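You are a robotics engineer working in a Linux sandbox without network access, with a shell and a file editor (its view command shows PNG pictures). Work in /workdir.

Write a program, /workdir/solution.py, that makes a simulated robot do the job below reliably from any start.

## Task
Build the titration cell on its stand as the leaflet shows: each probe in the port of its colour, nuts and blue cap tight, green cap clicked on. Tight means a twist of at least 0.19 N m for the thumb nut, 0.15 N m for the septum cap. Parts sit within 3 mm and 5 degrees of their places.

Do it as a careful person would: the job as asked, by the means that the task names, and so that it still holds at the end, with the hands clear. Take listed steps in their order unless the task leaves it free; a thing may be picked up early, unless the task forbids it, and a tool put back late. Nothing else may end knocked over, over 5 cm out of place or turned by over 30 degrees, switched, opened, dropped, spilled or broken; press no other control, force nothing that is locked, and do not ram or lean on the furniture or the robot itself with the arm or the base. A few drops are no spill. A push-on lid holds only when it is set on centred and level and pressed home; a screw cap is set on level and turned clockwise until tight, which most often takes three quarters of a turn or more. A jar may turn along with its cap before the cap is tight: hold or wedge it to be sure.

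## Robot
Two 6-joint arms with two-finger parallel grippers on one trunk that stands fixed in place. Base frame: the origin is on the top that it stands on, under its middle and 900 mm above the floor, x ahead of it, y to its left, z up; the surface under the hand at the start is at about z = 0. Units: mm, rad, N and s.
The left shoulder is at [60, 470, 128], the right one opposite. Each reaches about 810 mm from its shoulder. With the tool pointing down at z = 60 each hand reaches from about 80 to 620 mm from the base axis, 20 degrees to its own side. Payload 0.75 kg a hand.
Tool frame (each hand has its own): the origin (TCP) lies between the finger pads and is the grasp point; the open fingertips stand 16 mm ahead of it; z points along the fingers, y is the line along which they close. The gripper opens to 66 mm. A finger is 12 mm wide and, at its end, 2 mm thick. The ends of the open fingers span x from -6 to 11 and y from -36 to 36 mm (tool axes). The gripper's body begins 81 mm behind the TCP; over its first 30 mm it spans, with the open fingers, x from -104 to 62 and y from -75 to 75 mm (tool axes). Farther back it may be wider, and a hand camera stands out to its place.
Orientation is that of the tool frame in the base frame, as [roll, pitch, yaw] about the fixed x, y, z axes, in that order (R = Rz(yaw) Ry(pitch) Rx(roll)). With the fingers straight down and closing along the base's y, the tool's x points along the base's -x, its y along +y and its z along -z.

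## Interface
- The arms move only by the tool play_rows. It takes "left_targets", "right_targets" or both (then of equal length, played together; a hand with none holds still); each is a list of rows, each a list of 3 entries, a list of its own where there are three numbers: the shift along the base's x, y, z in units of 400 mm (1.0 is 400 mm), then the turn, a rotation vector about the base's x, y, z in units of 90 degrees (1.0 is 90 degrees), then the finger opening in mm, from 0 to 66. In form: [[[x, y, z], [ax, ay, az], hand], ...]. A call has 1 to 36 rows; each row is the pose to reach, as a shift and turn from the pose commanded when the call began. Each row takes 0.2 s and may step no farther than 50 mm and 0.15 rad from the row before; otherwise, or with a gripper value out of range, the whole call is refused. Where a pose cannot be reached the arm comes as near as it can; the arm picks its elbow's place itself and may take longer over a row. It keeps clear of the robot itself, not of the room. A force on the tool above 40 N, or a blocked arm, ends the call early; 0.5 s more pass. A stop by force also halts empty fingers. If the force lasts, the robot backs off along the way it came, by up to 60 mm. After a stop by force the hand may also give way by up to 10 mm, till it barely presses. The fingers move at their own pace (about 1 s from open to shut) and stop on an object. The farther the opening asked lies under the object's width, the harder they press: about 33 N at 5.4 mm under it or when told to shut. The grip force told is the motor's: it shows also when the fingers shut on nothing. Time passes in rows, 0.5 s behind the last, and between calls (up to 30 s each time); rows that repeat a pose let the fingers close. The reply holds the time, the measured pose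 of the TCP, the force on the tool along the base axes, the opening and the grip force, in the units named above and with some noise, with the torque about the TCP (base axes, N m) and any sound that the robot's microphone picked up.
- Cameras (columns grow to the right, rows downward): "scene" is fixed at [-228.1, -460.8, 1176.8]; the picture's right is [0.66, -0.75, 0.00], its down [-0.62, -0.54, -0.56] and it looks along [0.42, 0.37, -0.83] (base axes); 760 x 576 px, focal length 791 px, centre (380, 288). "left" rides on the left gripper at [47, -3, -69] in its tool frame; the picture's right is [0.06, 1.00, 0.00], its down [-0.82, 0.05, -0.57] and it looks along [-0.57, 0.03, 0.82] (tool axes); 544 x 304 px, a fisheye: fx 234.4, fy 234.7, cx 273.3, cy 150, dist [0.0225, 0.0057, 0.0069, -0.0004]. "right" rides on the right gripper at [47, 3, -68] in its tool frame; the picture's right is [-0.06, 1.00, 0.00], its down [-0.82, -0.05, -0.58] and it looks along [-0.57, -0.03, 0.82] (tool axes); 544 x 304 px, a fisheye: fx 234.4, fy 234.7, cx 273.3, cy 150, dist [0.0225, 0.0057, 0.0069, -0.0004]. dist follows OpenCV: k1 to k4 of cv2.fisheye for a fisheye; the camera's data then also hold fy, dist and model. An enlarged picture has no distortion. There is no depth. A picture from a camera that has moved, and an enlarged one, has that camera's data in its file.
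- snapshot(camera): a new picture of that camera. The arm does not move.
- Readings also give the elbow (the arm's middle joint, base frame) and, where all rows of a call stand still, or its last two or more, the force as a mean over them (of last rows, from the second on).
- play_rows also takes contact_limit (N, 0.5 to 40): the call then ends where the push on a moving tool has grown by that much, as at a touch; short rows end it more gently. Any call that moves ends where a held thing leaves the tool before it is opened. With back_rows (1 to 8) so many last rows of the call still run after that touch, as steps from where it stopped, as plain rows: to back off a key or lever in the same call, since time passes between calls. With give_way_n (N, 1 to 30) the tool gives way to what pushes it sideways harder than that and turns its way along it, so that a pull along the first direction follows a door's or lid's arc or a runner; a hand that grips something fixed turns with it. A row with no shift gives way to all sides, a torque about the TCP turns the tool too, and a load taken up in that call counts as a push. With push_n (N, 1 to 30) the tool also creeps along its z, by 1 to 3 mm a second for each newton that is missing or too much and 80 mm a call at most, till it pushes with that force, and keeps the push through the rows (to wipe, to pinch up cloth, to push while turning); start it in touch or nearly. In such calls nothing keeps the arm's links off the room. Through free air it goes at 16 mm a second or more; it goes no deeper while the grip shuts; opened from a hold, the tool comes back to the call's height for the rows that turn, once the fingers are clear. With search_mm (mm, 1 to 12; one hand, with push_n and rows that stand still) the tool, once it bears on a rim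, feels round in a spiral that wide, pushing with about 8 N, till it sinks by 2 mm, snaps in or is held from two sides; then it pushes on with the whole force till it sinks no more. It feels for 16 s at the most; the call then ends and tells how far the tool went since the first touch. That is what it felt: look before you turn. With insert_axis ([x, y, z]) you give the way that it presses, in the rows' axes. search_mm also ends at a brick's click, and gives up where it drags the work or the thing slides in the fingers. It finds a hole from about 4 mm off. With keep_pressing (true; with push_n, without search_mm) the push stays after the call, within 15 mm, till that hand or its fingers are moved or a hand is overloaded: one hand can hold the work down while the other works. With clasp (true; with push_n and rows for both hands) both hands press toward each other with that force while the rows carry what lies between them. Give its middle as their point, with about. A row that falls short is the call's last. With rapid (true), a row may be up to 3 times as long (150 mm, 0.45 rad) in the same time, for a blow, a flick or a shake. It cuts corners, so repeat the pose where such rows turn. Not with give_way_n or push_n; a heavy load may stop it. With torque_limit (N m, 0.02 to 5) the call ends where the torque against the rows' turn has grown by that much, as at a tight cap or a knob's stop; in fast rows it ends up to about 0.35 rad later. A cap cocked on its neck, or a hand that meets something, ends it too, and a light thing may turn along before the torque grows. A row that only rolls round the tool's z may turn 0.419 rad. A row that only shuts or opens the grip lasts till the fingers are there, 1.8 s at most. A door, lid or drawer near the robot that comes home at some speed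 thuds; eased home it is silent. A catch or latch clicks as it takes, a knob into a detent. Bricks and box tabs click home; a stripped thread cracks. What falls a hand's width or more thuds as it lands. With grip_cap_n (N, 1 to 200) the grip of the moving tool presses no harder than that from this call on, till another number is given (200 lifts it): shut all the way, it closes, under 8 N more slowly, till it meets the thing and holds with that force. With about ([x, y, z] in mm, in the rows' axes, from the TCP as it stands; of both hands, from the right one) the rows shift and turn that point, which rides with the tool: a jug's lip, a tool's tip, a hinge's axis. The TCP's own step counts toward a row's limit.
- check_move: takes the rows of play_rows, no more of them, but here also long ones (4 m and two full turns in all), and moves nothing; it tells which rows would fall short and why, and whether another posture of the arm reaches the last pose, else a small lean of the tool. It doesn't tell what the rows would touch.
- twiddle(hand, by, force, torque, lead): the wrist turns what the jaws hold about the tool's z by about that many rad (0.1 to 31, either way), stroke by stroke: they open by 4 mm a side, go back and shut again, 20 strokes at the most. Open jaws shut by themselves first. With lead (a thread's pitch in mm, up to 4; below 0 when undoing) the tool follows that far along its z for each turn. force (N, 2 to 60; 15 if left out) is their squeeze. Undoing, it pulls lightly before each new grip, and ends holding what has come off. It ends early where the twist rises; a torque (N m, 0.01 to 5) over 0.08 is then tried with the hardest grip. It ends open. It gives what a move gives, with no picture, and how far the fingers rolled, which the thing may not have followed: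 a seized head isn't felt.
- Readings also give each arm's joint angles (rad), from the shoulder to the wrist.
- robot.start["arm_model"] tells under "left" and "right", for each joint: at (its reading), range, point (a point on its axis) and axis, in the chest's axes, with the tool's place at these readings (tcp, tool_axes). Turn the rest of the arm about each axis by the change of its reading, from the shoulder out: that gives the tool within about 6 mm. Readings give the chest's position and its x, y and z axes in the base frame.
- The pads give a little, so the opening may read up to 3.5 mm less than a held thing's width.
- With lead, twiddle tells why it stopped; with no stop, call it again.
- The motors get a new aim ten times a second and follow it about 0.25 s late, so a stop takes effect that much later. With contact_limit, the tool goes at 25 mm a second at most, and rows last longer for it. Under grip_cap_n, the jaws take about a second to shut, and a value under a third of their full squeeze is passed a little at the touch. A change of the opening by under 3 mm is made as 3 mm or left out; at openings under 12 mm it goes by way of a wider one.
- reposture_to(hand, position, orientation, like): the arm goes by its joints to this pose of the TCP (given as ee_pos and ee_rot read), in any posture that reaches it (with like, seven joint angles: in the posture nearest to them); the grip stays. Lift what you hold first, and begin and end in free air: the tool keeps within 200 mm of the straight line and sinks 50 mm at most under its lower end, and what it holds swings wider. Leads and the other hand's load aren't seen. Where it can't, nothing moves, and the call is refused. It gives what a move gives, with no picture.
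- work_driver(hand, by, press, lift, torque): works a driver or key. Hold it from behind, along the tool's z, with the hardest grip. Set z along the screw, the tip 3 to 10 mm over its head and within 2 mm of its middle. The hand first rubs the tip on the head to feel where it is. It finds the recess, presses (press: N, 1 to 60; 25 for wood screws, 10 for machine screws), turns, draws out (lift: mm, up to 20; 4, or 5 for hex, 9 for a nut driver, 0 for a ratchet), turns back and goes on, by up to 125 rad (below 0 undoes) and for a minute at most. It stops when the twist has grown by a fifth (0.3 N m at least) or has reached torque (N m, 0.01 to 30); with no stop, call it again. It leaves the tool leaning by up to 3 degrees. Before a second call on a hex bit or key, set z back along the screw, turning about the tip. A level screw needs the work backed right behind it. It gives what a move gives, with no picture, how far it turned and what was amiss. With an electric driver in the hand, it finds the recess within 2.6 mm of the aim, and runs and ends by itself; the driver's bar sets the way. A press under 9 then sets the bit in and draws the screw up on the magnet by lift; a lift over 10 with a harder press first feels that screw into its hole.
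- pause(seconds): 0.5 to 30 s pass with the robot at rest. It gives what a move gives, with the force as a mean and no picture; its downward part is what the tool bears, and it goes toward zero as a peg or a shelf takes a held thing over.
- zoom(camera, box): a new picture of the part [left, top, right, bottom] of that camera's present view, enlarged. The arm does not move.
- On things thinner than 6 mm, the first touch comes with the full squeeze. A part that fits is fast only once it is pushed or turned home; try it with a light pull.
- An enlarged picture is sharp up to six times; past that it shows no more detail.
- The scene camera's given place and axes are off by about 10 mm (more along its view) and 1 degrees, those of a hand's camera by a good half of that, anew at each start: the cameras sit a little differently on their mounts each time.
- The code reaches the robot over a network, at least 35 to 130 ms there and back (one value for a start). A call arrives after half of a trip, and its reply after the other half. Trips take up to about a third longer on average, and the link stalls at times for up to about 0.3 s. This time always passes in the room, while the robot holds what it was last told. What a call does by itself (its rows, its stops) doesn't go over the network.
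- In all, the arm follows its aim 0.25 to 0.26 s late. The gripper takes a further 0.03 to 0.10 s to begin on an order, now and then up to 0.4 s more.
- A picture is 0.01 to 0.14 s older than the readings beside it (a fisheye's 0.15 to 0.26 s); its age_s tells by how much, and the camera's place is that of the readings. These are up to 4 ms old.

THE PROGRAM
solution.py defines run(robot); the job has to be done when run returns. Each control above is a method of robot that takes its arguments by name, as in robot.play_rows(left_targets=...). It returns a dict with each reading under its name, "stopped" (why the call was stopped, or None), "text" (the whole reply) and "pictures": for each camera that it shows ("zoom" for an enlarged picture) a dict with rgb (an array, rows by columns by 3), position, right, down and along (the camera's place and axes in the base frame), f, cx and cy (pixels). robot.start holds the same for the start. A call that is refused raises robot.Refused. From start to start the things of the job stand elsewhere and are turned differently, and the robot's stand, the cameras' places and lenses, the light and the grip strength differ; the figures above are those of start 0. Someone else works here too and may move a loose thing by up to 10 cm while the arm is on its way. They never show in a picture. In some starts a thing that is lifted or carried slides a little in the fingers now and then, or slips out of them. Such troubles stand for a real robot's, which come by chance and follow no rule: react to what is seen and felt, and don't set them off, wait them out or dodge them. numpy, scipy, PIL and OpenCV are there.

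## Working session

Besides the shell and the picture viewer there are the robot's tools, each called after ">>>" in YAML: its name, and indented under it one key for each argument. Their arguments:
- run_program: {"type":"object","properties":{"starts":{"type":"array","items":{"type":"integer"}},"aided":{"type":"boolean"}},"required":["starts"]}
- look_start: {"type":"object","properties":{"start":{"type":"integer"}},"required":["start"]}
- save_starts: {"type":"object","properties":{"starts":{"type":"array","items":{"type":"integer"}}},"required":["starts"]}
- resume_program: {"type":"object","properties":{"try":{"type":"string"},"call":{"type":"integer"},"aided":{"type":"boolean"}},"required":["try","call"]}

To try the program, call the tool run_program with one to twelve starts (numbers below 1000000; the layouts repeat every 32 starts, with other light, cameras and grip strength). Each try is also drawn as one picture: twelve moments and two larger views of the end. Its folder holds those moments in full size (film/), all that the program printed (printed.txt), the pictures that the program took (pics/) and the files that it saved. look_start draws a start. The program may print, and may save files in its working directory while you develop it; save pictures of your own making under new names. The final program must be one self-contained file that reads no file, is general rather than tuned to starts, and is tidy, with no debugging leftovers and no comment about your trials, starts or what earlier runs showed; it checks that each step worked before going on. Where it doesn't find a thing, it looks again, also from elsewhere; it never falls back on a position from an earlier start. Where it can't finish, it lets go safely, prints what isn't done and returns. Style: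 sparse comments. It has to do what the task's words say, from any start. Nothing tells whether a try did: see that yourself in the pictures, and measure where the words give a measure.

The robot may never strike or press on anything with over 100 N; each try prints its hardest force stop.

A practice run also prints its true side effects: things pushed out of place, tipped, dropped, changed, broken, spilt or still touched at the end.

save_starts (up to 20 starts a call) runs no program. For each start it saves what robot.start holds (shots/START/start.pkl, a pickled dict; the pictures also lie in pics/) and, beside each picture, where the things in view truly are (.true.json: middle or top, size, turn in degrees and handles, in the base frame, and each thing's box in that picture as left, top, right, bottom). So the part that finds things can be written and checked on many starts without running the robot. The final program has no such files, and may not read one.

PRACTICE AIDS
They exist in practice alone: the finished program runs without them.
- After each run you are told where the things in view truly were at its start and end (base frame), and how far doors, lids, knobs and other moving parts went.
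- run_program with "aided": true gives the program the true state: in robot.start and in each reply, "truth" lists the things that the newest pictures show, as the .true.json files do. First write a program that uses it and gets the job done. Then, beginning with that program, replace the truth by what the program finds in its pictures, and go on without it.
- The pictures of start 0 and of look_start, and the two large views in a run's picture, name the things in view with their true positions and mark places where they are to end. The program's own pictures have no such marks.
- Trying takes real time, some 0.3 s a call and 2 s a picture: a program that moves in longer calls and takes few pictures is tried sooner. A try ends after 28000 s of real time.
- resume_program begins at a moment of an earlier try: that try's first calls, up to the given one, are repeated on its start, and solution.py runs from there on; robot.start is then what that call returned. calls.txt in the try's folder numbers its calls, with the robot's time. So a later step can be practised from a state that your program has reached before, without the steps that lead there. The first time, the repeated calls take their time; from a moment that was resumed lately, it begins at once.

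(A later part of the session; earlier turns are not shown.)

```bash
cd /workdir; cat dev/dry.py; awk 'length>120' src/*.py; cd dev; (python dry.py 0:10 > ../tmp/a.txt 2>&1 &); python dry.py 10:20; sleep 20; cat ../tmp/a.txt
```

```text
"""Dry run of Job's logic. usage: dry.py N... (N>=100: synthetic)"""
from lib import *
WS=pickle.load(open('worlds.pkl','rb'))
SMALL=('nut','septum','blue cap','green cap','cross')
def note(*a): pass
def layout(s):
    rng=np.random.default_rng(s)
    b=s if s<100 else [3,4,15,17][s%4] if s>=1000 else s%20
    things=list(WS[b]['things']); leaf=WS[b]['leaflet']; R=dict(things)['rack']
    if b in(5,6,9,13,18): leaf=R@pose([-290 if b==5 else -240,245,0])
    have=[k for k,T in things]; missing=[k for k in set(SMALL) if k not in have]+['nut']*(3-have.count('nut'))
    if s>=100:
        missing=list(SMALL)+['nut']*2; things=[(k,T) for k,T in things if k not in SMALL]
        G=pose(np.r_[rng.uniform(-20,20,2),0]); things=[(k,G@T) for k,T in things]; leaf=G@leaf; R=G@R
    for k in missing:
        while True:
            p=carry(R,[rng.uniform(-400,215),rng.uniform(-280,280),0]); sh=SHAPES[k]
            if min(reach(h,p) for h in SIDES)>755 or p[0]<60: continue
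            bodies=[(SHAPES[a],T) for a,T in things]+[(LEAFLET,leaf),(MAST,np.eye(4))]+[(FOOT,pose(shoulder(h)*(1,1,0))) for h in SIDES]
            gap=min(so.distance(carry(inv(T),p+EZ*np.array([[8],[65]]))).min() if not so.bore else norm(carry(inv(T),p)[:2])-so.high[0] for shp,T in bodies for so in shp.solids if so.high[2]>5)
            q=carry(inv(leaf),p)
            if gap<sh.width/2+12 or abs(q[0])<230 and q[1]>0: continue
            out=(abs(carry(inv(R),p)[:2])-(125,110)).max()
            things.append((k,pose(p*(1,1,0)+EZ*4*(out<0),EZ*rng.uniform(0,7)))); break
    return things,leaf
class Dry(Job):
    def __init__(self,s):
        self.rng=np.random.default_rng(s); things,leaf=layout(s)
        W=self.world=World(); W.leaflet=leaf
        for kind,T in things:
            t=next(t for t in W.things if t.kind==kind and not t.known); t.reset(GROUND,T,0.); t.known=True
        for k in SLOTS: W[k].attach(W['rack'])
        for h,l in W.limbs.items(): l.read(outlook(h,*PARKED))
        self.robot=type('R',(),{'Refused':type('X',(Exception,),{})}); self.arms={}
        self.seats=seats(W); self.todo=list(self.seats); self.txt=[]; self.ims=[]; self.pulls=0
    def name(self,plan): return '%s%d%s'%(plan.side[0],plan.slope,'*%d'%np.round(angle_between(plan.grip[:3,2],-EZ)/DEG) if plan.hold.care<1 else '')
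    def transfer(self,th,seat,plan):
        W=self.world; side,grip,hold=plan.side,plan.grip,plan.hold; R=Room(W,side); R2=Room(W,side,{th:None})
        self.txt.append(('%s:%s' if seat.parent is not GROUND else '(%s:%s)')%(th.kind[:3],self.name(plan)))
        hi=R2.some_stance([th.T@grip],hold.opening,hold.lift).above
        opts=[seat.local()@t for t in seat.turns(grip)]; to=room_for(W,side,th,seat.parent).some_stance([seat.parent.T@t@grip for t in opts],hold.width+hold.release,seat.column)
        if abs(hi[3])>1: self.txt[-1]+='~%.1f'%hi[3]
        try:
            R.route(outlook(side,*PARKED),hi,hold.opening); R2.route(hi,to.above,hold.width,with_margin(carry(inv(grip),th.shape.surface(8))))
        except Trouble: self.txt[-1]+='/NOWAY'; raise
        th.reset(seat.parent,opts[to.index],0.); th.snapped=True
    def turn(self,th,thread,turns,easy=0):
        p=plan_turn(self.world,th)
        if easy: self.txt[-1]+='@'+p.side[0]
        return True
    def pull(self,d):
        W=self.world; p=plan_pull(W,d.rod,d.shift)
        if not p: self.txt.append('PULL?'); raise Trouble('no pull')
        self.txt.append('D%d,%d%s'%(*p[0][:2],self.name(p[1])))
        W['stand'].reset(GROUND,trail(W['stand'].T,d.rod,p[0]*self.rng.uniform(.88,1.08),self.rng.uniform(120,350)),0.)
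    def slide(self,goal):
        W=self.world; p=plan_bar(W,goal)
        if not p: self.txt.append('BAR?'); raise Trouble('no bar')
        self.txt.append('R%d,%d%s'%(*(goal-W['rack'].T)[:2,3],self.name(p))+'@%d'%p.grip[0,3])
        W['rack'].reset(GROUND,pose(self.rng.normal(0,4,3)*(1,1,0))@goal@rot(EZ*self.rng.normal(0,.03)),0.)
    def check_table(self): pass
    def find(self,th): pass
    def sight(self,*a): pass
    def dry(self):
        try: self.build(); self.persist(self.return_rack,5); return True
        except Trouble as t: self.txt.append('FAIL '+str(t)); return False
if __name__=='__main__':
    ids=[i for a in sys.argv[1:] for i in (range(*map(int,a.split(':'))) if ':' in a else [int(a)])]
    for s in ids:
        t0=time.time(); J=Dry(s); ok=J.dry()
        print(s,' '.join(J.txt),'%.0fs'%(time.time()-t0),flush=True)
        if not ok:
            im=top_view(J.world,.4); cv2.putText(im,'%d %s'%(s,J.txt[-1][5:]),(3,14),0,.45,(0,0,255),1); cv2.imwrite('../tmp/fail_%d.png'%s,im)
10 D-15,-30r24 cen:r12 gla:r12 cro:r13 sea:l24 hea:l24 nut:r0@r nut:r0@r nut:r0@r sep:l24 blu:r0@r dos:r0 ele:r0 dry:r0 dra:r0 gre:r0 7s
11 (gla:l0) D60,0l24 cen:l12 gla:l0 (cro:r33) cro:l13 sea:l0 hea:l0 nut:l0@l (nut:r33) nut:l24@l nut:r33@l (sep:r0) sep:l0 blu:l33@l ele:l40 dra:l12 dry:l12 dos:l24 (gre:r0) gre:l0 10s
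12 cen:l12 gla:l24 cro:l13 sea:l0 hea:l0 nut:r24@l nut:r24@l nut:r0@r sep:r12 blu:r12@l ele:r33 dos:r40 dry:r24 dra:r24 gre:l24 8s
13 cen:l12 gla:l0 (cro:r0) cro:l13 sea:l0 hea:l0 nut:l24@l nut:l0@l nut:l40@l sep:l0 blu:l0@l dos:l33 dry:l12 dra:l12 ele:l40 gre:l24 6s
14 cen:l12 gla:l0 (cro:l34*20) cro:l13 sea:l0 hea:l0 nut:l0@l nut:l12@l nut:l24@l (sep:r24) sep:l12 blu:l12@l R-112,16r0@-2 dos:l33 ele:l40 dra:l12 dry:l24 (gre:r0) gre:l0 R109,-12r0@-2 11s
15 (cen:r0) (gla:r0) (sep:r24) D-90,-40r33 D-90,-30r24 D-90,-45r24 cen:r12 gla:r0 (cro:l12) cro:r13 sea:r12 hea:r0 (nut:l33) nut:r0@r (nut:l12) nut:r0@r (nut:l12) nut:r0@r sep:r0 (blu:l12) blu:r0@r R-48,-96l0@-2 dry:r24 dra:r12 dos:r33 ele:r40 (gre:l0) gre:r0 R45,92l0@-2 20s
16 cen:l12 gla:l12 (cro:r0) cro:l13 sea:l0 hea:l0 nut:l0@l nut:l12@l nut:l33@l sep:l0 blu:l12@l dra:l24 dos:r40 dry:l24 ele:l52 gre:l0 8s
17 (cen:r0) (nut:r24) D-70,-75r40 D-67,-75r24 D-75,-60r24 cen:r12 (gla:r48*48) gla:r0 (cro:r12) cro:r13 sea:r24 hea:r0 nut:l45@r nut:r0@r (nut:l24) nut:r0@r (sep:l24) sep:r0 (blu:l24) blu:r0@r R-64,-192l0@-2 dos:r33 ele:r45 dra:r12 dry:r24 (gre:l24) (gre:r12*12) gre:r0 R65,195l0@-2 43s
18 cen:l12 gla:l0 (cro:r40) cro:l13 sea:l0 hea:l0 nut:l0@l nut:l33@l nut:r24@l sep:l0 blu:l33@l dra:l24 dry:l24 dos:l40 ele:r40 gre:l33 8s
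19 D45,0r24 cen:l12 gla:l0 (cro:r36*0) cro:r13 sea:l0 hea:l12 nut:r24@r nut:r12@l nut:r0@r sep:r12 blu:r0@r ele:r0 dos:r12 dry:r0 dra:r0 gre:r24 11s
0 cen:l12 gla:l0 (cro:r0) cro:l13 sea:l0 hea:l0 nut:l40@l (nut:r12) nut:l0@l (nut:r0) nut:l0@l (sep:r0) sep:l12 blu:l0@l R-80,32r0@-2 dry:l12 dra:l12 dos:l33 ele:l40 (gre:r24) gre:l12 R79,-31r0@-2 10s
1 cen:l12 gla:l0 (cro:r0) cro:l13 sea:l0 hea:l0 nut:l0@l nut:l33@l nut:r24@l sep:l12 blu:l24@l dra:l24 dry:l33 dos:l45 ele:r52 gre:l24 8s
2 cen:l12 gla:l0 (cro:r33) cro:l13 sea:l0 hea:l0 nut:l24@l nut:l12@l nut:r0@l sep:r24 blu:l12@l ele:r24 dos:r40 dry:r33 dra:r24 gre:l12 8s
3 (hea:r0) (sea:r0) (gla:r40) (nut:r12) D-75,-90r33 D-50,-70r24 D-52,-60r24 D-60,-60r24 cen:r12 gla:r0 cro:r13 sea:r0 hea:r0 nut:r12@r nut:r0@r (nut:l0) nut:r0@r (sep:l66*30) sep:r0 blu:r12@r (gre:r0) R-80,-144l0@48 dry:r24 dra:r12 dos:r33 ele:r45 gre:r0 R83,130l0@48 37s
4 (hea:r0) (cen:r0) (gla:r0) D-37,-97r24 D-60,-45r24 cen:r12 gla:r0 (cro:l103*51) cro:r13 sea:r12 hea:r0 nut:r24@r (nut:l24) nut:r0@r (nut:l24) nut:r0@r sep:r12 (blu:l24) blu:r0@r (gre:l12) R-64,-96l0@-2 dos:r33 dry:r12 dra:r12 ele:r45 (gre:l24) gre:r12 R70,96l0@-2 19s
5 cen:l12 gla:l0 (cro:l33) cro:l13 sea:l0 hea:l0 (nut:r48*48) nut:l0@l (nut:r24) nut:l0@l nut:r24@l sep:l24 blu:r40@l dra:l24 dry:l33 dos:l45 ele:r45 gre:l0 16s
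6 cen:l12 gla:l0 (cro:r0) cro:l13 sea:l0 hea:l0 nut:l0@l nut:l0@l nut:l24@l sep:l24 blu:r40@l dra:l24 dry:l33 dos:l45 ele:r45 (gre:r0) gre:l0 8s
7 (gla:l0) D-30,90l24 cen:r12 gla:l0 (cro:r12) cro:r13 sea:l0 hea:l0 nut:r24@r nut:r24@l nut:r12@l sep:l0 blu:r12@l dra:r33 ele:r12 dos:r24 dry:r12 gre:r12 12s
8 (sep:l24) D45,60l24 cen:l12 gla:l0 cro:l13 sea:l0 hea:l0 nut:l0@l nut:l12@l (nut:r0) nut:l0@l sep:l24 blu:l12@l R-80,32r0@-2 dos:l33 dra:l12 dry:l12 ele:l40 gre:l45 R85,-30r0@-2 9s
9 cen:l12 gla:l0 (cro:r12) cro:l13 sea:l0 hea:l0 nut:l0@l (nut:r24) nut:l12@l nut:r24@l sep:l12 blu:l12@l dra:l24 dry:l33 dos:l45 ele:r45 (gre:r12) gre:l0 9s
```

```bash
cd /workdir; ls; ls src tmp | head -80; wc -l src/*
```

```text
dev
mont.py
pics
runs
shots
solution.py
src
start0
tmp
src:
00_geom.py
10_shapes.py
15_parts.py
20_vision.py
25_robot.py
30_belief.py
35_world.py
40_arm.py
45_plan.py
50_job.py
90_run.py

tmp:
a.png
a.txt
a0.png
a1.png
a10.png
a17.png
a3.png
a4.png
b.png
b.txt
c.png
c.txt
cx2.txt
d1.txt
d2.txt
ed.py
ed1.py
fail_15.png
g.txt
l10.txt
l12.txt
l16.txt
l8.txt
lags.pkl
leaflet.png
leaflet.txt
m.png
m0.png
m1.png
m2.png
m3.png
m4.png
mH.png
o1.txt
o2.txt
p1a.txt
p1b.txt
pa.txt
pb.txt
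s19.png
s19.txt
s2a.txt
s2b.txt
s35.png
s35.txt
s77a.png
s77b.png
src_016
src_018
src_022
src_025
src_031
src_032
src_033
src_034
src_037
src_038
src_v1
st15.pkl
sv1.txt
sv2.txt
    96 src/00_geom.py
   152 src/10_shapes.py
    83 src/15_parts.py
   172 src/20_vision.py
   130 src/25_robot.py
    89 src/30_belief.py
   378 src/35_world.py
   206 src/40_arm.py
   565 src/45_plan.py
   553 src/50_job.py
     9 src/90_run.py
  2433 total
```

```bash
cd /workdir; cat src/45_plan*
```

```text
# ---------------------------------------------------------------- planning

Stance = namedtuple("Stance", "cost index above")
Plan = namedtuple("Plan", "cost side hold slope grip")
Drag = namedtuple("Drag", "cost rod shift swept blocking")
Thread = namedtuple("Thread", "pitch turns torque")
TILTS = 0, 12, 24, 33, 40, 45
STEEP = TILTS + (52, 58, 64)


@dataclass(frozen=True)
class Hold:
    """How a part is pinched: its width there, the height of the fingertips and their offsets from its axis,
    the hand's angles to choose from (degrees), and the share of the usual margins that is kept.
    A tilted hand reaches less deep over a high rim, as the wall curves into its way."""
    width: float
    tips: float
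    wall: float = 0.0
    rim: float = 0.0
    back: float = 0.0
    pad: float = 2.0
    spare: float = 22.0
    release: float = 8.0
    lift: float = 70.0
    step: int = 15
    tilts: tuple = TILTS
    leans: tuple = (0,)
    skews: tuple = (0,)
    care: float = 1.0

    @property
    def opening(self):
        return self.width + self.spare

    def grips(self, tilt=0, lean=0, skew=0, wall=1):
        """Poses of the tool in the part's frame, all round the part."""
        tilt, lean = tilt * DEG, lean * DEG
        tips = max(self.tips, 3 + abs(lean) * self.width / 2, self.rim - 22 / np.tan(tilt + .2))
        ahead = 7 * np.sin(tilt) * (self.rim > 0) - self.back
        height = tips + 8 * np.cos(tilt) + (9.5 - self.pad) * np.sin(tilt)
        slope = rot(EZ * skew * DEG) @ rot(EX * lean) @ rot(-EY * tilt) @ DOWN @ pose((-self.pad, 0, 8 - TIP))
        return [rot(EZ * yaw * DEG) @ pose((ahead, wall * self.wall, height)) @ slope
                for yaw in range(0, 360, self.step)]

    def ways(self):
        """How far the hand slopes, with its grips, the most upright first."""
        ways = product(self.tilts, self.leans, self.skews, (1, -1) if self.wall else (1,))
        return sorted(((way[0] + 2 * norm(way[1:3], 1), self.grips(*way)) for way in ways),
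                      key=lambda way: way[0])

    def finer(self):
        return replace(self, tilts=tuple(range(self.tilts[0], self.tilts[-1] + 1, 4)), care=.4,
                       spare=self.spare if self.wall else min(self.spare, 12), step=self.step if self.back else 10)

    def cramped(self, shape, care=.4):
        """For a part that only has to be got out of a corner."""
        return replace(self.finer(), tilts=(*range(0, 48, 6), 48, 51, 54, 57), lift=38, care=care,
                       skews=(0, -18, 18) if self.back else (0,),
                       leans=tuple(range(-24, 25, 8)) if shape.width < 45 else (0,))


HOLDS = {
    "centring ring": Hold(8.2, 7.5, wall=34.7, spare=16),
    "glass": Hold(3, 58, wall=45.7, rim=81.3, spare=18, lift=60),
    "cross": Hold(10, 3, back=16, pad=3.5, spare=14, step=90),
    "seal ring": Hold(11, 3, wall=44.5, spare=16),
    "head": Hold(21, PLATE + 2.5),
    "nut": Hold(26.4, 3.5, pad=0, spare=18),
    "septum": Hold(19.4, 7),
    "blue cap": Hold(31.3, 4, pad=0, spare=18),
    "drain tube": Hold(14, 88, spare=12, lift=82, tilts=STEEP),
    "dosing tip": Hold(14, 88, spare=12, lift=82, tilts=STEEP),
    "electrode": Hold(16, 88, spare=12, lift=82, tilts=STEEP),
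    "drying tube": Hold(24.2, 50, spare=12, lift=50, tilts=STEEP),
    "green cap": Hold(24.8, 3, spare=18),
}
# The fingers reach the bottom of the glass only nearly shut, and with the hand turned to pass between the rods.
INTO_GLASS = Hold(10, 4.5, back=-14, pad=3.5, spare=12, release=4, lift=120, step=90, tilts=(13,))
# The fingers open farther than the tube can lean, so that the cap cannot stay on one of them.
ONTO_TUBE = replace(HOLDS["green cap"], release=30)
TURNING_LIFT = 36.0
ROD = Hold(6, 54, back=-8, spare=26, lift=60, tilts=STEEP)
BAR = Hold(39.4, 62, spare=18, lift=75, step=180, tilts=(0, 12, 24, 33))
LONGEST_PULL = 125.0
# The stand, pulled by a rod, turns like a trailer whose hitch has a length between these.
HITCHES = 110, 400


def with_margin(points, reach=0.0):
    """Adds to each point the room it needs, which grows with its distance from the fingertips."""
    return np.c_[points, .05 * np.minimum(norm(points, axis=1) + reach, 300)]


@cache
def hand_points(opening):
    fingers = finger_shapes(0).surface(6)
    fingers = fingers[fingers[:, 2] < TIP - 5]
    return [with_margin(fingers + np.sign(fingers[:, 1:2]) * EY * opening / 2), with_margin(HAND.surface(11))]


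def supposed(thing, moved):
    if moved.get(thing) is not None:
        return moved[thing]
    return supposed(thing.parent, moved) @ thing.local if isinstance(thing.parent, Thing) else thing.T


def backed(T, by, slant):
    """A tool pose drawn back: straight up, or along the fingers."""
    return T @ pose(-EZ * by) if slant else pose(EZ * by) @ T


class Room:
    """What an arm has to keep clear of, with some things moved or (None) taken away."""
    FOREARM_POINTS = with_margin(FOREARM.surface(22), 300)

    def __init__(self, world, side, moved={}, more=()):
        bodies = [*world.fixtures(), *more]
        bodies += [(t.shape, supposed(t, moved)) for t in world.things if t.known and moved.get(t, 0) is not None]
        self.side, self.limb = side, world.limbs[side]
        self.solids = [(solid, inv(T)) for shape, T in bodies for solid in shape.solids]
        corners = [carry(T, solid.corners) for shape, T in bodies for solid in shape.solids]
        self.low, self.high = np.array([c.min(0) for c in corners]), np.array([c.max(0) for c in corners])

    def gap(self, points, margins, most, floor=True):
        margins = np.broadcast_to(margins, len(points))
        least = min((points[:, 2] - margins).min(), most) if floor else most
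        low, high = self.low - most - margins.max(), self.high + most + margins.max()
        for i in np.flatnonzero(((low < points.max(0)) & (high > points.min(0))).all(1)):
            near = ((points > low[i]) & (points < high[i])).all(1)
            if near.any():
                solid, back = self.solids[i]
                least = min(least, (solid.distance(carry(back, points[near])) - margins[near]).min())
        return least

    def arm_gap(self, q, opening, load=None, most=18.0, care=1.0):
        frames = chain(self.side, q)
        clouds = [(frames[-1], points) for points in hand_points(round(opening))]
        clouds += [(frames[2], self.FOREARM_POINTS)] + ([] if load is None else [(frames[-1], load)])
        return min(self.gap(carry(T, points[:, :3]), points[:, 3] * care, most) for T, points in clouds)

    def stance(self, tools, opening, column, care=1.0, slant=False):
        """The cost, index and upper joint angles of the best tool pose to come down to, or None."""
        options, best = [], None
        for i, T in enumerate(tools):
            ends = (solve_joints(self.side, backed(T, height, slant)) for height in (column, 0))
            ends = list(takewhile(lambda q: self.limb.allows(q, SPARE * max(care, 0)), ends))
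            if len(ends) == 2 and abs(ends[0] - ends[1]).max() < 1:
                stretched = 200 * max(0, .78 - ends[0][2]) ** 2
                options.append((12 * abs(ends[1][3]) + ends[1][5] ** 2 / 2 + stretched, i, ends))
        for cost, i, (high, low) in sorted(options, key=lambda option: option[:2]):
            if best and cost >= best.cost:
                break
            gap = 7.0
            for share in np.linspace(0, 1, int(column / 30) + 2):
                if gap > 1:
                    q = follow(self.side, low + (high - low) * share, backed(tools[i], column * share, slant))
                    gap = self.arm_gap(q, opening, most=gap, care=care)
            cost += (7 - gap) ** 2 / 2
            if gap > 1 and not (best and cost >= best.cost):
                best = Stance(cost, i, high)
        return best

    def some_stance(self, tools, opening, column, slant=False):
        """A stance for a move that was planned before, if need be with less margin than then."""
        for care in (1, .4, -.3):
            stance = self.stance(tools, opening, column, care, slant)
            if stance:
                return stance
        raise Trouble("there is no room for the hand")

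    def route(self, start, goal, opening, load=None):
        """Waypoints from start to goal, by way of raised postures where the straight way is not free."""
        nodes = [start, *raised(self.side, start), *raised(self.side, goal), goal]
        half, last = len(nodes) // 2, len(nodes) - 1

        @cache
        def free(a, b, margin, care):
            ends = [self.arm_gap(q, opening, load, care=care) for q in (start, goal)]
            shares = np.linspace(0, 1, int(joint_travel(nodes[a], nodes[b]) / min(22, 6 + margin)) + 2)[1:]
            for share in sorted(shares, key=lambda share: share * 7.3 % 1):
                q = nodes[a] + (nodes[b] - nodes[a]) * share
                needed = min(margin, *(gap - 2 + joint_travel(q, end) * margin / 160
                                       for gap, end in zip(ends, (start, goal))))
                if not self.limb.allows(q, -.01) or self.arm_gap(q, opening, load, needed + 1, care) < needed:
                    return False
            return True

        ways = [list(dict.fromkeys((0, a, b, last))) for a in range(half) for b in range(half, last + 1)]
        ways.sort(key=lambda way: sum(joint_travel(nodes[a], nodes[b]) + 40 for a, b in zip(way, way[1:])))
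        for margins, way in product(((16, 1), (8, 1), (2, 1), (2, .3)), ways):
            if all(free(*leg, *margins) for leg in sorted(zip(way, way[1:]), key=lambda leg: leg[0] < half <= leg[1])):
                return [nodes[i] for i in way[1:]]
        raise Trouble("there is no free way for the arm")


def raised(side, q):
    """Postures with the wrist higher and, as needed or by choice, nearer, or with the hand swung up."""
    x, y, z = chain(side, q)[4, :3, 3] - shoulder(side)
    for rise, share, swung in ((50, 1, 0), (110, 1, 0), (180, 1, 0), (270, 1, 0), (60, .75, 0), (180, .7, 0),
                               (300, .6, 0), (60, 1, .2), (150, 1, .3)):
        height = min(z + rise, 500)
        radius = np.clip(np.hypot(x, y) * share, 220, np.sqrt(592 ** 2 - height ** 2))
        change = posture(side, radius, 0, height + 128 - LINKS[5, 2])[1:3] - q[1:3]
        up = q + np.r_[0, change, 0, 0, 0]
        if abs(q[3]) < .6:
            up[4] = np.clip(q[4] - change.sum() - swung, .3, 2)
        yield up
    for slant in (False, True):
        yield follow(side, q, backed(chain(side, q)[-1], 90, slant))


class Seat:
    """Where a part of a kind is let go. It comes down from column above that, may first touch at mouth, has entered
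    at inside, is pressed with push, may stand high by slack while it is held, and has some play sideways."""

    def __init__(self, kind, parent, nominal, mouth=0.0, column=0.0, inside=None, push=6.0, slack=4.0, play=.7,
                 thread=None, glass=None):
        self.kind, self.parent, self.nominal, self.thread, self.glass = kind, parent, nominal, thread, glass
        self.mouth, self.column, self.inside = mouth, max(column, mouth + 28), inside or mouth - min(mouth, 7) / 2
        self.push, self.slack, self.play = push, slack, play
        self.sunk, self.keyed, self.snaps = (kind == name and parent is not GROUND
                                             for name in ("cross", "head", "green cap"))
        self.hold = INTO_GLASS if self.sunk else ONTO_TUBE if self.snaps else HOLDS[kind]

    def local(self, height=0.0):
        """The pose on the parent. A part enters the glass on its axis and ends halfway to that of the stand."""
        share = 1 if height > self.mouth > 0 else .5
        aside = self.glass.local[:3, 3] * (share, share, 0) if self.glass else 0
        return pose(aside + EZ * height) @ self.nominal

    @property
    def T(self):
        return self.parent.T @ self.local()

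    def turns(self, grip):
        """The turns about the seat's axis that a part in this grip may be given."""
        if self.sunk:
            return [rot(EZ * (np.arctan2(-y, -x) - yaw_of(grip))) for x, y in RODS]
        return [rot(EZ * yaw * DEG) for yaw in range(0, 360, 360 if self.keyed else 15)]

    def offset(self, thing):
        """A part's tilt, its distance from the seat's axis (or both axes) and its height above the seat."""
        T, axes = inv(self.T) @ thing.T, [self.glass, self.parent] if self.glass else [self]
        return angle_between(T[:3, 2], EZ), max(norm((inv(axis.T) @ thing.T)[:2, 3]) for axis in axes), T[2, 3]

    def guides(self, thing):
        tilt, aside, height = self.offset(thing)
        return self.mouth and tilt < 10 * DEG and aside < 4 and height < self.inside

    def has(self, thing):
        if not thing.fitted or self.thread:
            return thing.fitted and self.guides(thing)
        if self.snaps:
            return thing.snapped
        tilt, aside, height = self.offset(thing)
        return tilt < 4.5 * DEG and aside < 2.5 - .3 * self.sunk and height + tilt * thing.shape.width / 4 < 2.8


def seats(world):
    """The parts' seats, in the leaflet's order."""
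    stand, glass, head = world["stand"], world["glass"], world["head"]

    def on(kind, parent, z, at=(0, 0), **more):
        return Seat(kind, parent, pose((*at, z)), **more)

    return [on("centring ring", stand, DECK + 1, mouth=6, column=130),
            on("glass", stand, DECK + 1, mouth=17, column=130, inside=4, play=1.5),
            on("cross", stand, DECK + 5, column=120, push=0, play=1.7, glass=glass),
            on("seal ring", stand, HEAD_HEIGHT - 13, mouth=8, column=55, inside=2, push=0, play=1.2, glass=glass),
            on("head", stand, HEAD_HEIGHT - 1, mouth=29, push=8),
            *[on("nut", stand, ROD_TOP - 8, rod, mouth=8, slack=5, thread=Thread(1, 5.55, .3)) for rod in RODS],
            on("septum", head, 25.5, mouth=7, push=16),
            on("blue cap", head, 27, mouth=13, slack=8, thread=Thread(3, 1.4, .26)),
            *[on(kind, head, PLATE - depth, PORTS[kind], mouth=depth, push=8) for kind, depth in
              (("drain tube", 66), ("dosing tip", 66), ("electrode", 66), ("drying tube", 13))],
            on("green cap", world["drying tube"], 71, mouth=9, push=24)]


def room_for(world, side, thing, parent, moved={}):
    """The room without a part that is taken from parent or set on it. See INTO_GLASS for the cross."""
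    gone = [thing] + [world["glass"], parent] * (thing.kind == "cross" and parent is not GROUND)
    return Room(world, side, {**moved, **dict.fromkeys(gone)})


def plan_picks(world, thing, start, hold, keyed=False, moved={}):
    """Yields ways to take a thing at start, the most upright first; if keyed, one for each turn about it."""
    rooms = {side: Room(world, side, {**moved, thing: None}) for side in SIDES if reach(side, start[:3, 3]) < 830}
    for (slope, grips), side in product(hold.ways(), rooms):
        for choice in [[grip] for grip in grips] if keyed else [grips]:
            stance = rooms[side].stance([start @ grip for grip in choice], hold.opening, hold.lift, hold.care)
            if stance:
                yield Plan(slope + stance.cost, side, hold, slope, choice[stance.index])


def plan_place(world, thing, picks, seat, failed=(), moved={}):
    """The best of the picks with which the thing can be set on the seat, or None."""
    rooms, best = {side: room_for(world, side, thing, seat.parent, moved) for side in SIDES}, None
    for plan in picks:
        if best and plan.slope >= best.cost:
            break
        failures = sum((other.side, other.slope, other.hold) == (plan.side, plan.slope, plan.hold) for other in failed)
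        stance = failures < 3 and rooms[plan.side].stance(
            [seat.T @ turn @ plan.grip for turn in seat.turns(plan.grip)],
            plan.hold.width + plan.hold.release, seat.column, plan.hold.care if seat.parent is not GROUND else 1)
        if stance and not (best and best.cost <= plan.cost + stance.cost + 14 * failures):
            best = plan._replace(cost=plan.cost + stance.cost + 14 * failures)
    return best


def plan_transfer(world, thing, start, seat, hold, failed=(), moved={}):
    """The best plan by which one arm takes the thing from start to its seat, or None."""
    return plan_place(world, thing, plan_picks(world, thing, start, hold, seat.keyed, moved), seat, failed, moved)


def plan_turn(world, thing):
    """The arm that can spin its upright hand round a nut or a cap."""
    hold, plans = HOLDS[thing.kind], []
    grips = hold.grips()
    for care, (side, limb) in product((1, .3), world.limbs.items()):
        room = Room(world, side, {thing: None})
        stance = room.stance([thing.T @ grip for grip in grips], hold.opening, TURNING_LIFT, care)
        if stance:
            q = solve_joints(side, thing.T @ grips[stance.index])
            spun = [np.r_[q[:5], roll] for roll in np.linspace(-2.7, 2.7, 12)]
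            if all(room.arm_gap(angles, hold.opening, care=care) > 0 for angles in spun):
                cost = stance.cost + joint_travel(limb.angles, q) / 100 - 100 * care
                plans.append(Plan(cost, side, replace(hold, lift=TURNING_LIFT), 0, grips[stance.index]))
    if not plans:
        raise Trouble(f"no arm has room to turn the {thing.kind}")
    return min(plans, key=lambda plan: plan.cost)


def slot_seat(world, kind, slot):
    return Seat(kind, world["rack"], slot, RACK_TOP - slot[2, 3], HOLDS[kind].lift)


def plan_probe(world, seat, failed=(), moved={}):
    thing = world[seat.kind]
    for hold in (seat.hold, seat.hold.finer()):
        plan = plan_transfer(world, thing, thing.T, seat, hold, failed, moved)
        if plan:
            return plan._replace(cost=plan.cost + 100 * (hold.care < 1))


def plan_order(world, waiting):
    """The order of the seats in which the probes least hinder each other."""
    @cache
    def best(left):
        moved, orders = {world[seat.kind]: seat.T for seat in waiting if seat not in left}, []
        for seat in left:
            plan, rest = plan_probe(world, seat, (), moved), best(tuple(other for other in left if other is not seat))
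            orders.append((norm([plan.cost if plan else 999, rest[0]], 6), [seat] + rest[1]))
        return min(orders, key=lambda order: order[0], default=(0, []))

    return best(tuple(waiting))[1]


def free_spots(world, thing, avoid):
    """Places on the table or the mat where the thing has room, with how much."""
    spots = np.array([(x, y, 9.0) for x in range(20, 680, 16) for y in range(-640, 641, 16)])
    spots = spots[np.minimum(reach("left", spots), reach("right", spots)) < 600]
    bodies = world.fixtures() + [(t.shape, t.T) for t in world.things if t.known and t is not thing] + avoid
    gaps = np.min([solid.distance(carry(inv(T), spots + EZ * z)) for shape, T in bodies for solid in shape.solids
                   for z in (0, 55) if solid.high[2] > 5], axis=0) - thing.shape.width / 2
    for spot, gap in zip(spots[gaps > 15], gaps[gaps > 15]):
        height = world.ground_at(thing, spot)[0]
        if height != 2:
            yield np.array([*spot[:2], height]), gap


def plan_relay(world, thing, goal, onward=lambda T: True, avoid=[], failed=()):
    """A stop on the table, from which the thing can go onward to the goal, and the plan to get there; or None."""
    def strain(place, gap):
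        there = min(max(reach(side, place), reach(side, thing.middle), 570) for side in sides)
        further = min(max(reach(side, place), 520) + max(reach(side, goal), 480) for side in SIDES)
        return there + 2 * further - 2 * min(gap, 70) + .05 * norm(place - thing.middle)

    hold = HOLDS[thing.kind]
    for holds in ([hold], [hold.cramped(thing.shape, care) for care in (.4, 0)]):
        picks = sorted((plan._replace(cost=plan.cost + 20 * (not each.care)) for each in holds
                        for plan in plan_picks(world, thing, thing.T, each)), key=lambda plan: plan.cost)
        sides, tried = {plan.side for plan in picks}, []
        picks = sorted((plan for side in sides for plan in [p for p in picks if p.side == side][:8]),
                       key=lambda plan: plan.slope)
        for place, _ in sorted(free_spots(world, thing, avoid) if picks else [], key=lambda spot: strain(*spot)):
            if len(tried) < 70 and all(norm(place - other) > 30 for other in tried):
                tried.append(place)
                stop = Seat(thing.kind, GROUND, pose(place, EZ * yaw_of(thing.T)), column=holds[0].lift, push=0)
                plan = plan_place(world, thing, picks, stop, failed)
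                if plan and onward(stop.T):
                    return stop, plan


def plan_move(world, thing, seat, failed=()):
    """The seat itself or a stop on the way to it, and the plan to take the thing there; or None."""
    if thing.kind in SLOTS:
        plan = plan_probe(world, seat, failed)
        return plan and (seat, plan)
    for hold in (seat.hold, seat.hold.finer()):
        plan = plan_transfer(world, thing, thing.T, seat, hold, failed)
        move = (seat, plan) if plan else plan_relay(
            world, thing, seat.T[:3, 3], lambda T: plan_transfer(world, thing, T, seat, hold), failed=failed)
        if move:
            return move
    return plan_relay(world, thing, seat.T[:3, 3], failed=failed)


def upright_room(world, place):
    """By how many mm the better arm can reach past a place with its hand upright above the cell."""
    rooms = []
    for side, limb in world.limbs.items():
        x, y, _ = place - shoulder(side)
        radius, waist = np.hypot(x, y), (np.arctan2(y, x) - limb.errors[0]) * SIDES[side]
        rooms.append(min(524 - radius, radius - 230, (waist - LOWEST[0] - SPARE[0]) * radius))
    return max(rooms)


def site_room(world, T):
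    return min(upright_room(world, place) for place in carry(T, np.c_[RODS + [(0, 0)], np.zeros(4)]))


def trail(T, rod, shift, hitch, share=1.0):
    """The stand's pose when one rod has been pulled by shift; the rest swings in behind it, as a trailer does."""
    ahead = swing(T[:3, :3] @ rod * (1, 1, 0), shift)[2]
    turn = ahead - 2 * np.arctan(np.tan(ahead / 2) * np.exp(-norm(shift) * share / hitch))
    return pose(carry(T, rod) + shift * share, EZ * turn) @ rot(log(T)[:3]) @ pose(-rod)


def pulled(side, foot, shift):
    """The frame of a rod's foot after a pull, turned along with the arm."""
    before = (foot[:3, 3] - shoulder(side)) * (1, 1, 0)
    return pose(foot[:3, 3] + shift, swing(before, before + shift))


def plan_pull(world, rod, shift, moved={}):
    """How to pull a rod by shift, or else by a part of it: that part and the plan, in the frame of the rod's foot."""
    stand = world["stand"]
    foot, shift = pose(carry(stand.T, rod)), shift / np.ceil(norm(shift) / LONGEST_PULL)
    parts = [shift] + [shift * share for share in (.6, .35) if share * norm(shift) > 40]
    for care, part in product((1, .4), parts):
        ends, plans = [trail(stand.T, rod, part, hitch) for hitch in HITCHES], []
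        for side in SIDES:
            rooms = [Room(world, side, {**moved, stand: T}) for T in (stand.T, *ends)]
            end, space = pulled(side, foot, part), (ROD.opening, ROD.lift, care, True)
            for tilt in ROD.tilts:
                grips = [grip for grip in ROD.grips(tilt) if world.limbs[side].allows(solve_joints(side, foot @ grip))
                         and all(room.stance([end @ grip], *space) for room in rooms[1:])]
                stance = rooms[0].stance([foot @ grip for grip in grips], *space)
                if stance:
                    plans.append(Plan(tilt + stance.cost, side, ROD, tilt, grips[stance.index]))
                    break
        if plans:
            return part, min(plans, key=lambda plan: plan.cost)


def pick_cost(world, thing, moved={}):
    holds = HOLDS[thing.kind], HOLDS[thing.kind].cramped(thing.shape)
    return next((plan.cost + 40 * (hold.care < 1) for hold in holds
                 for plan in plan_picks(world, thing, thing.T, hold, moved=moved)), 999)


class Sweep:
    """Tells what the stand or the rack would run into on its way over the table."""

    def __init__(self, world, thing):
        self.foot = thing.shape.solids[0]
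        self.parts = [t for t in world.things if t.known and t.parent is GROUND and t.kind in HOLDS]
        self.fixed = Room(world, "left", dict.fromkeys(self.parts + world.group(thing)))
        outline = self.foot.surface(14) * (1, 1, 0)
        self.outline = outline[(abs(outline) > self.foot.high - 10).any(1) & (abs(outline).max(1) > 70)] + EZ * 2
        self.start, self.at_first = thing.T[:3, 3], self.gap(thing.T)

    def gap(self, T):
        return self.fixed.gap(carry(T, self.outline), 0, 15, floor=False)

    def is_free(self, poses):
        return all(self.gap(T) >= min(12, self.at_first - 3 + norm(T[:3, 3] - self.start) / 15) for T in poses)

    def blocking(self, poses):
        """The parts in the way; the first pose is the final one, round which they need room to be picked."""
        return [t for t in self.parts if min(self.foot.distance(carry(inv(T) @ t.T, t.shape.corners) * (1, 1, 0)).min()
                                             - 14 * (k < 2) for k, T in enumerate(poses)) < 8]


def lean(side, places, z):
    """About how far (degrees) a hand has to lean outward to get to places at the height z."""
    tilts, (x, y, _) = np.arange(0, 91, 3) * DEG, (places - shoulder(side)).T
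    limits = 200 * np.sin(tilts) + np.sqrt(590 ** 2 - (z - 128 + 200 * np.cos(tilts)) ** 2)
    beyond = np.maximum(0, LOWEST[0] + SPARE[0] - np.arctan2(y, x) * SIDES[side]) * np.hypot(x, y)
    return np.interp(np.hypot(x, y), np.maximum.accumulate(limits), tilts / DEG) + beyond / 4


def rack_shifts(world, kinds):
    """Shifts of the rack, and a function of the stand's pose that tells how hard the probes are to bring
    from each of them."""
    rack, walls = world["rack"], Room(world, "left", dict.fromkeys(world.things))
    shifts = np.array([(x, y, 0.0) for x in range(-160, 161, 16) for y in range(-288, 289, 16)])
    outline = carry(rack.T, Sweep(world, rack).outline)
    shifts = shifts[[not shift.any() or walls.gap(outline + shift, 0, 15, floor=False) > 12 for shift in shifts]]
    leans = np.array([[lean(side, world[kind].middle + shifts, 200) for kind in kinds] for side in SIDES])
    effort = 6 * shifts.any(1) + .02 * norm(shifts, axis=1)

    def costs(T):
        ports = carry(T, [(*PORTS[kind], 0) for kind in kinds])
        worst = np.maximum(leans, [lean(side, ports, 270)[:, None] for side in SIDES]).min(0).max(0)
        apart = norm(np.maximum(abs(carry(inv(rack.T), T[:3, 3] - shifts)[:, :2]) - (125, 110), 0), axis=1)
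        return np.maximum(worst, 40) + effort + np.maximum(0, 120 - apart) * shifts.any(1) / 2

    return shifts, costs


def plan_drag(world):
    """Where to pull the stand so that an upright hand reaches its threads, and the probes get there; or None."""
    def strain(T):
        room = site_room(world, T)
        return 999 if room < 4 else probe_costs(T).min() + 1.5 * max(0, 24 - room)

    stand, probe_costs = world["stand"], rack_shifts(world, SLOTS)[1]
    sweep, options, best = Sweep(world, stand), [], None
    for at, x, y in product(RODS, range(-420, 201, 15), range(-300, 301, 15)):
        rod, shift = np.array([*at, 0]), np.array([x, y, 0.0])
        if norm(shift) > 25 and angle_between(stand.T[:3, :3] @ rod, shift) < 80 * DEG:
            cost = max(strain(trail(stand.T, rod, shift, hitch)) for hitch in HITCHES) + .04 * norm(shift)
            options.append((cost, rod, shift))
    for cost, rod, shift in sorted(options, key=lambda option: option[0]):
        if cost > (best.cost if best else 300):
            break
        shares = np.linspace(1, 0, int(norm(shift) / 20) + 1, endpoint=False)
        swept = [trail(stand.T, rod, shift, hitch, share) for share in shares for hitch in HITCHES]
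        if sweep.is_free(swept):
            blocking = sweep.blocking(swept)
            cost += 4 * len(blocking)
            if (not best or cost < best.cost) and plan_pull(world, rod, shift, dict.fromkeys(blocking)):
                best = Drag(cost, rod, shift, swept, blocking)
    if best:
        after = {stand: best.swept[0], **dict.fromkeys(best.blocking)}
        best.blocking.extend(t for t in sweep.parts if t not in after
                             and pick_cost(world, t, after) > max(pick_cost(world, t) + 8, 36))
    return best


def plan_bar(world, goal, moved={}):
    """How to hold the rack by its bar so as to slide it to goal, or None."""
    rack = world["rack"]
    for care, tilt, side in product((1, .4), BAR.tilts, SIDES):
        here, there = Room(world, side, moved), Room(world, side, {**moved, rack: goal})
        for x in (0, -50, 50, -94, 94):
            grips = [pose((x, 80, 0)) @ grip for grip in BAR.grips(tilt)]
            grips = [grip for grip in grips if there.stance([goal @ grip], BAR.opening, BAR.lift, care)]
            stance = here.stance([rack.T @ grip for grip in grips], BAR.opening, BAR.lift, care)
            if stance:
                return Plan(tilt + stance.cost, side, BAR, tilt, grips[stance.index])


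def plan_slide(world, kinds):
    """Where to slide the rack so that these probes are clearly easier to bring to the stand; or None."""
    rack = world["rack"]
    shifts, costs = rack_shifts(world, kinds)
    sweep, costs = Sweep(world, rack), costs(world["stand"].T)
    present = costs[~shifts.any(1)][0]
    for i in takewhile(lambda i: present > 50 and costs[i] < present, np.argsort(costs)):
        shares = np.linspace(1, 0, int(norm(shifts[i]) / 20) + 1, endpoint=False)
        swept = [pose(shifts[i] * share) @ rack.T for share in shares]
        if sweep.is_free(swept) and plan_bar(world, swept[0], dict.fromkeys(sweep.blocking(swept))):
            return Drag(costs[i], None, shifts[i], swept, sweep.blocking(swept))
```

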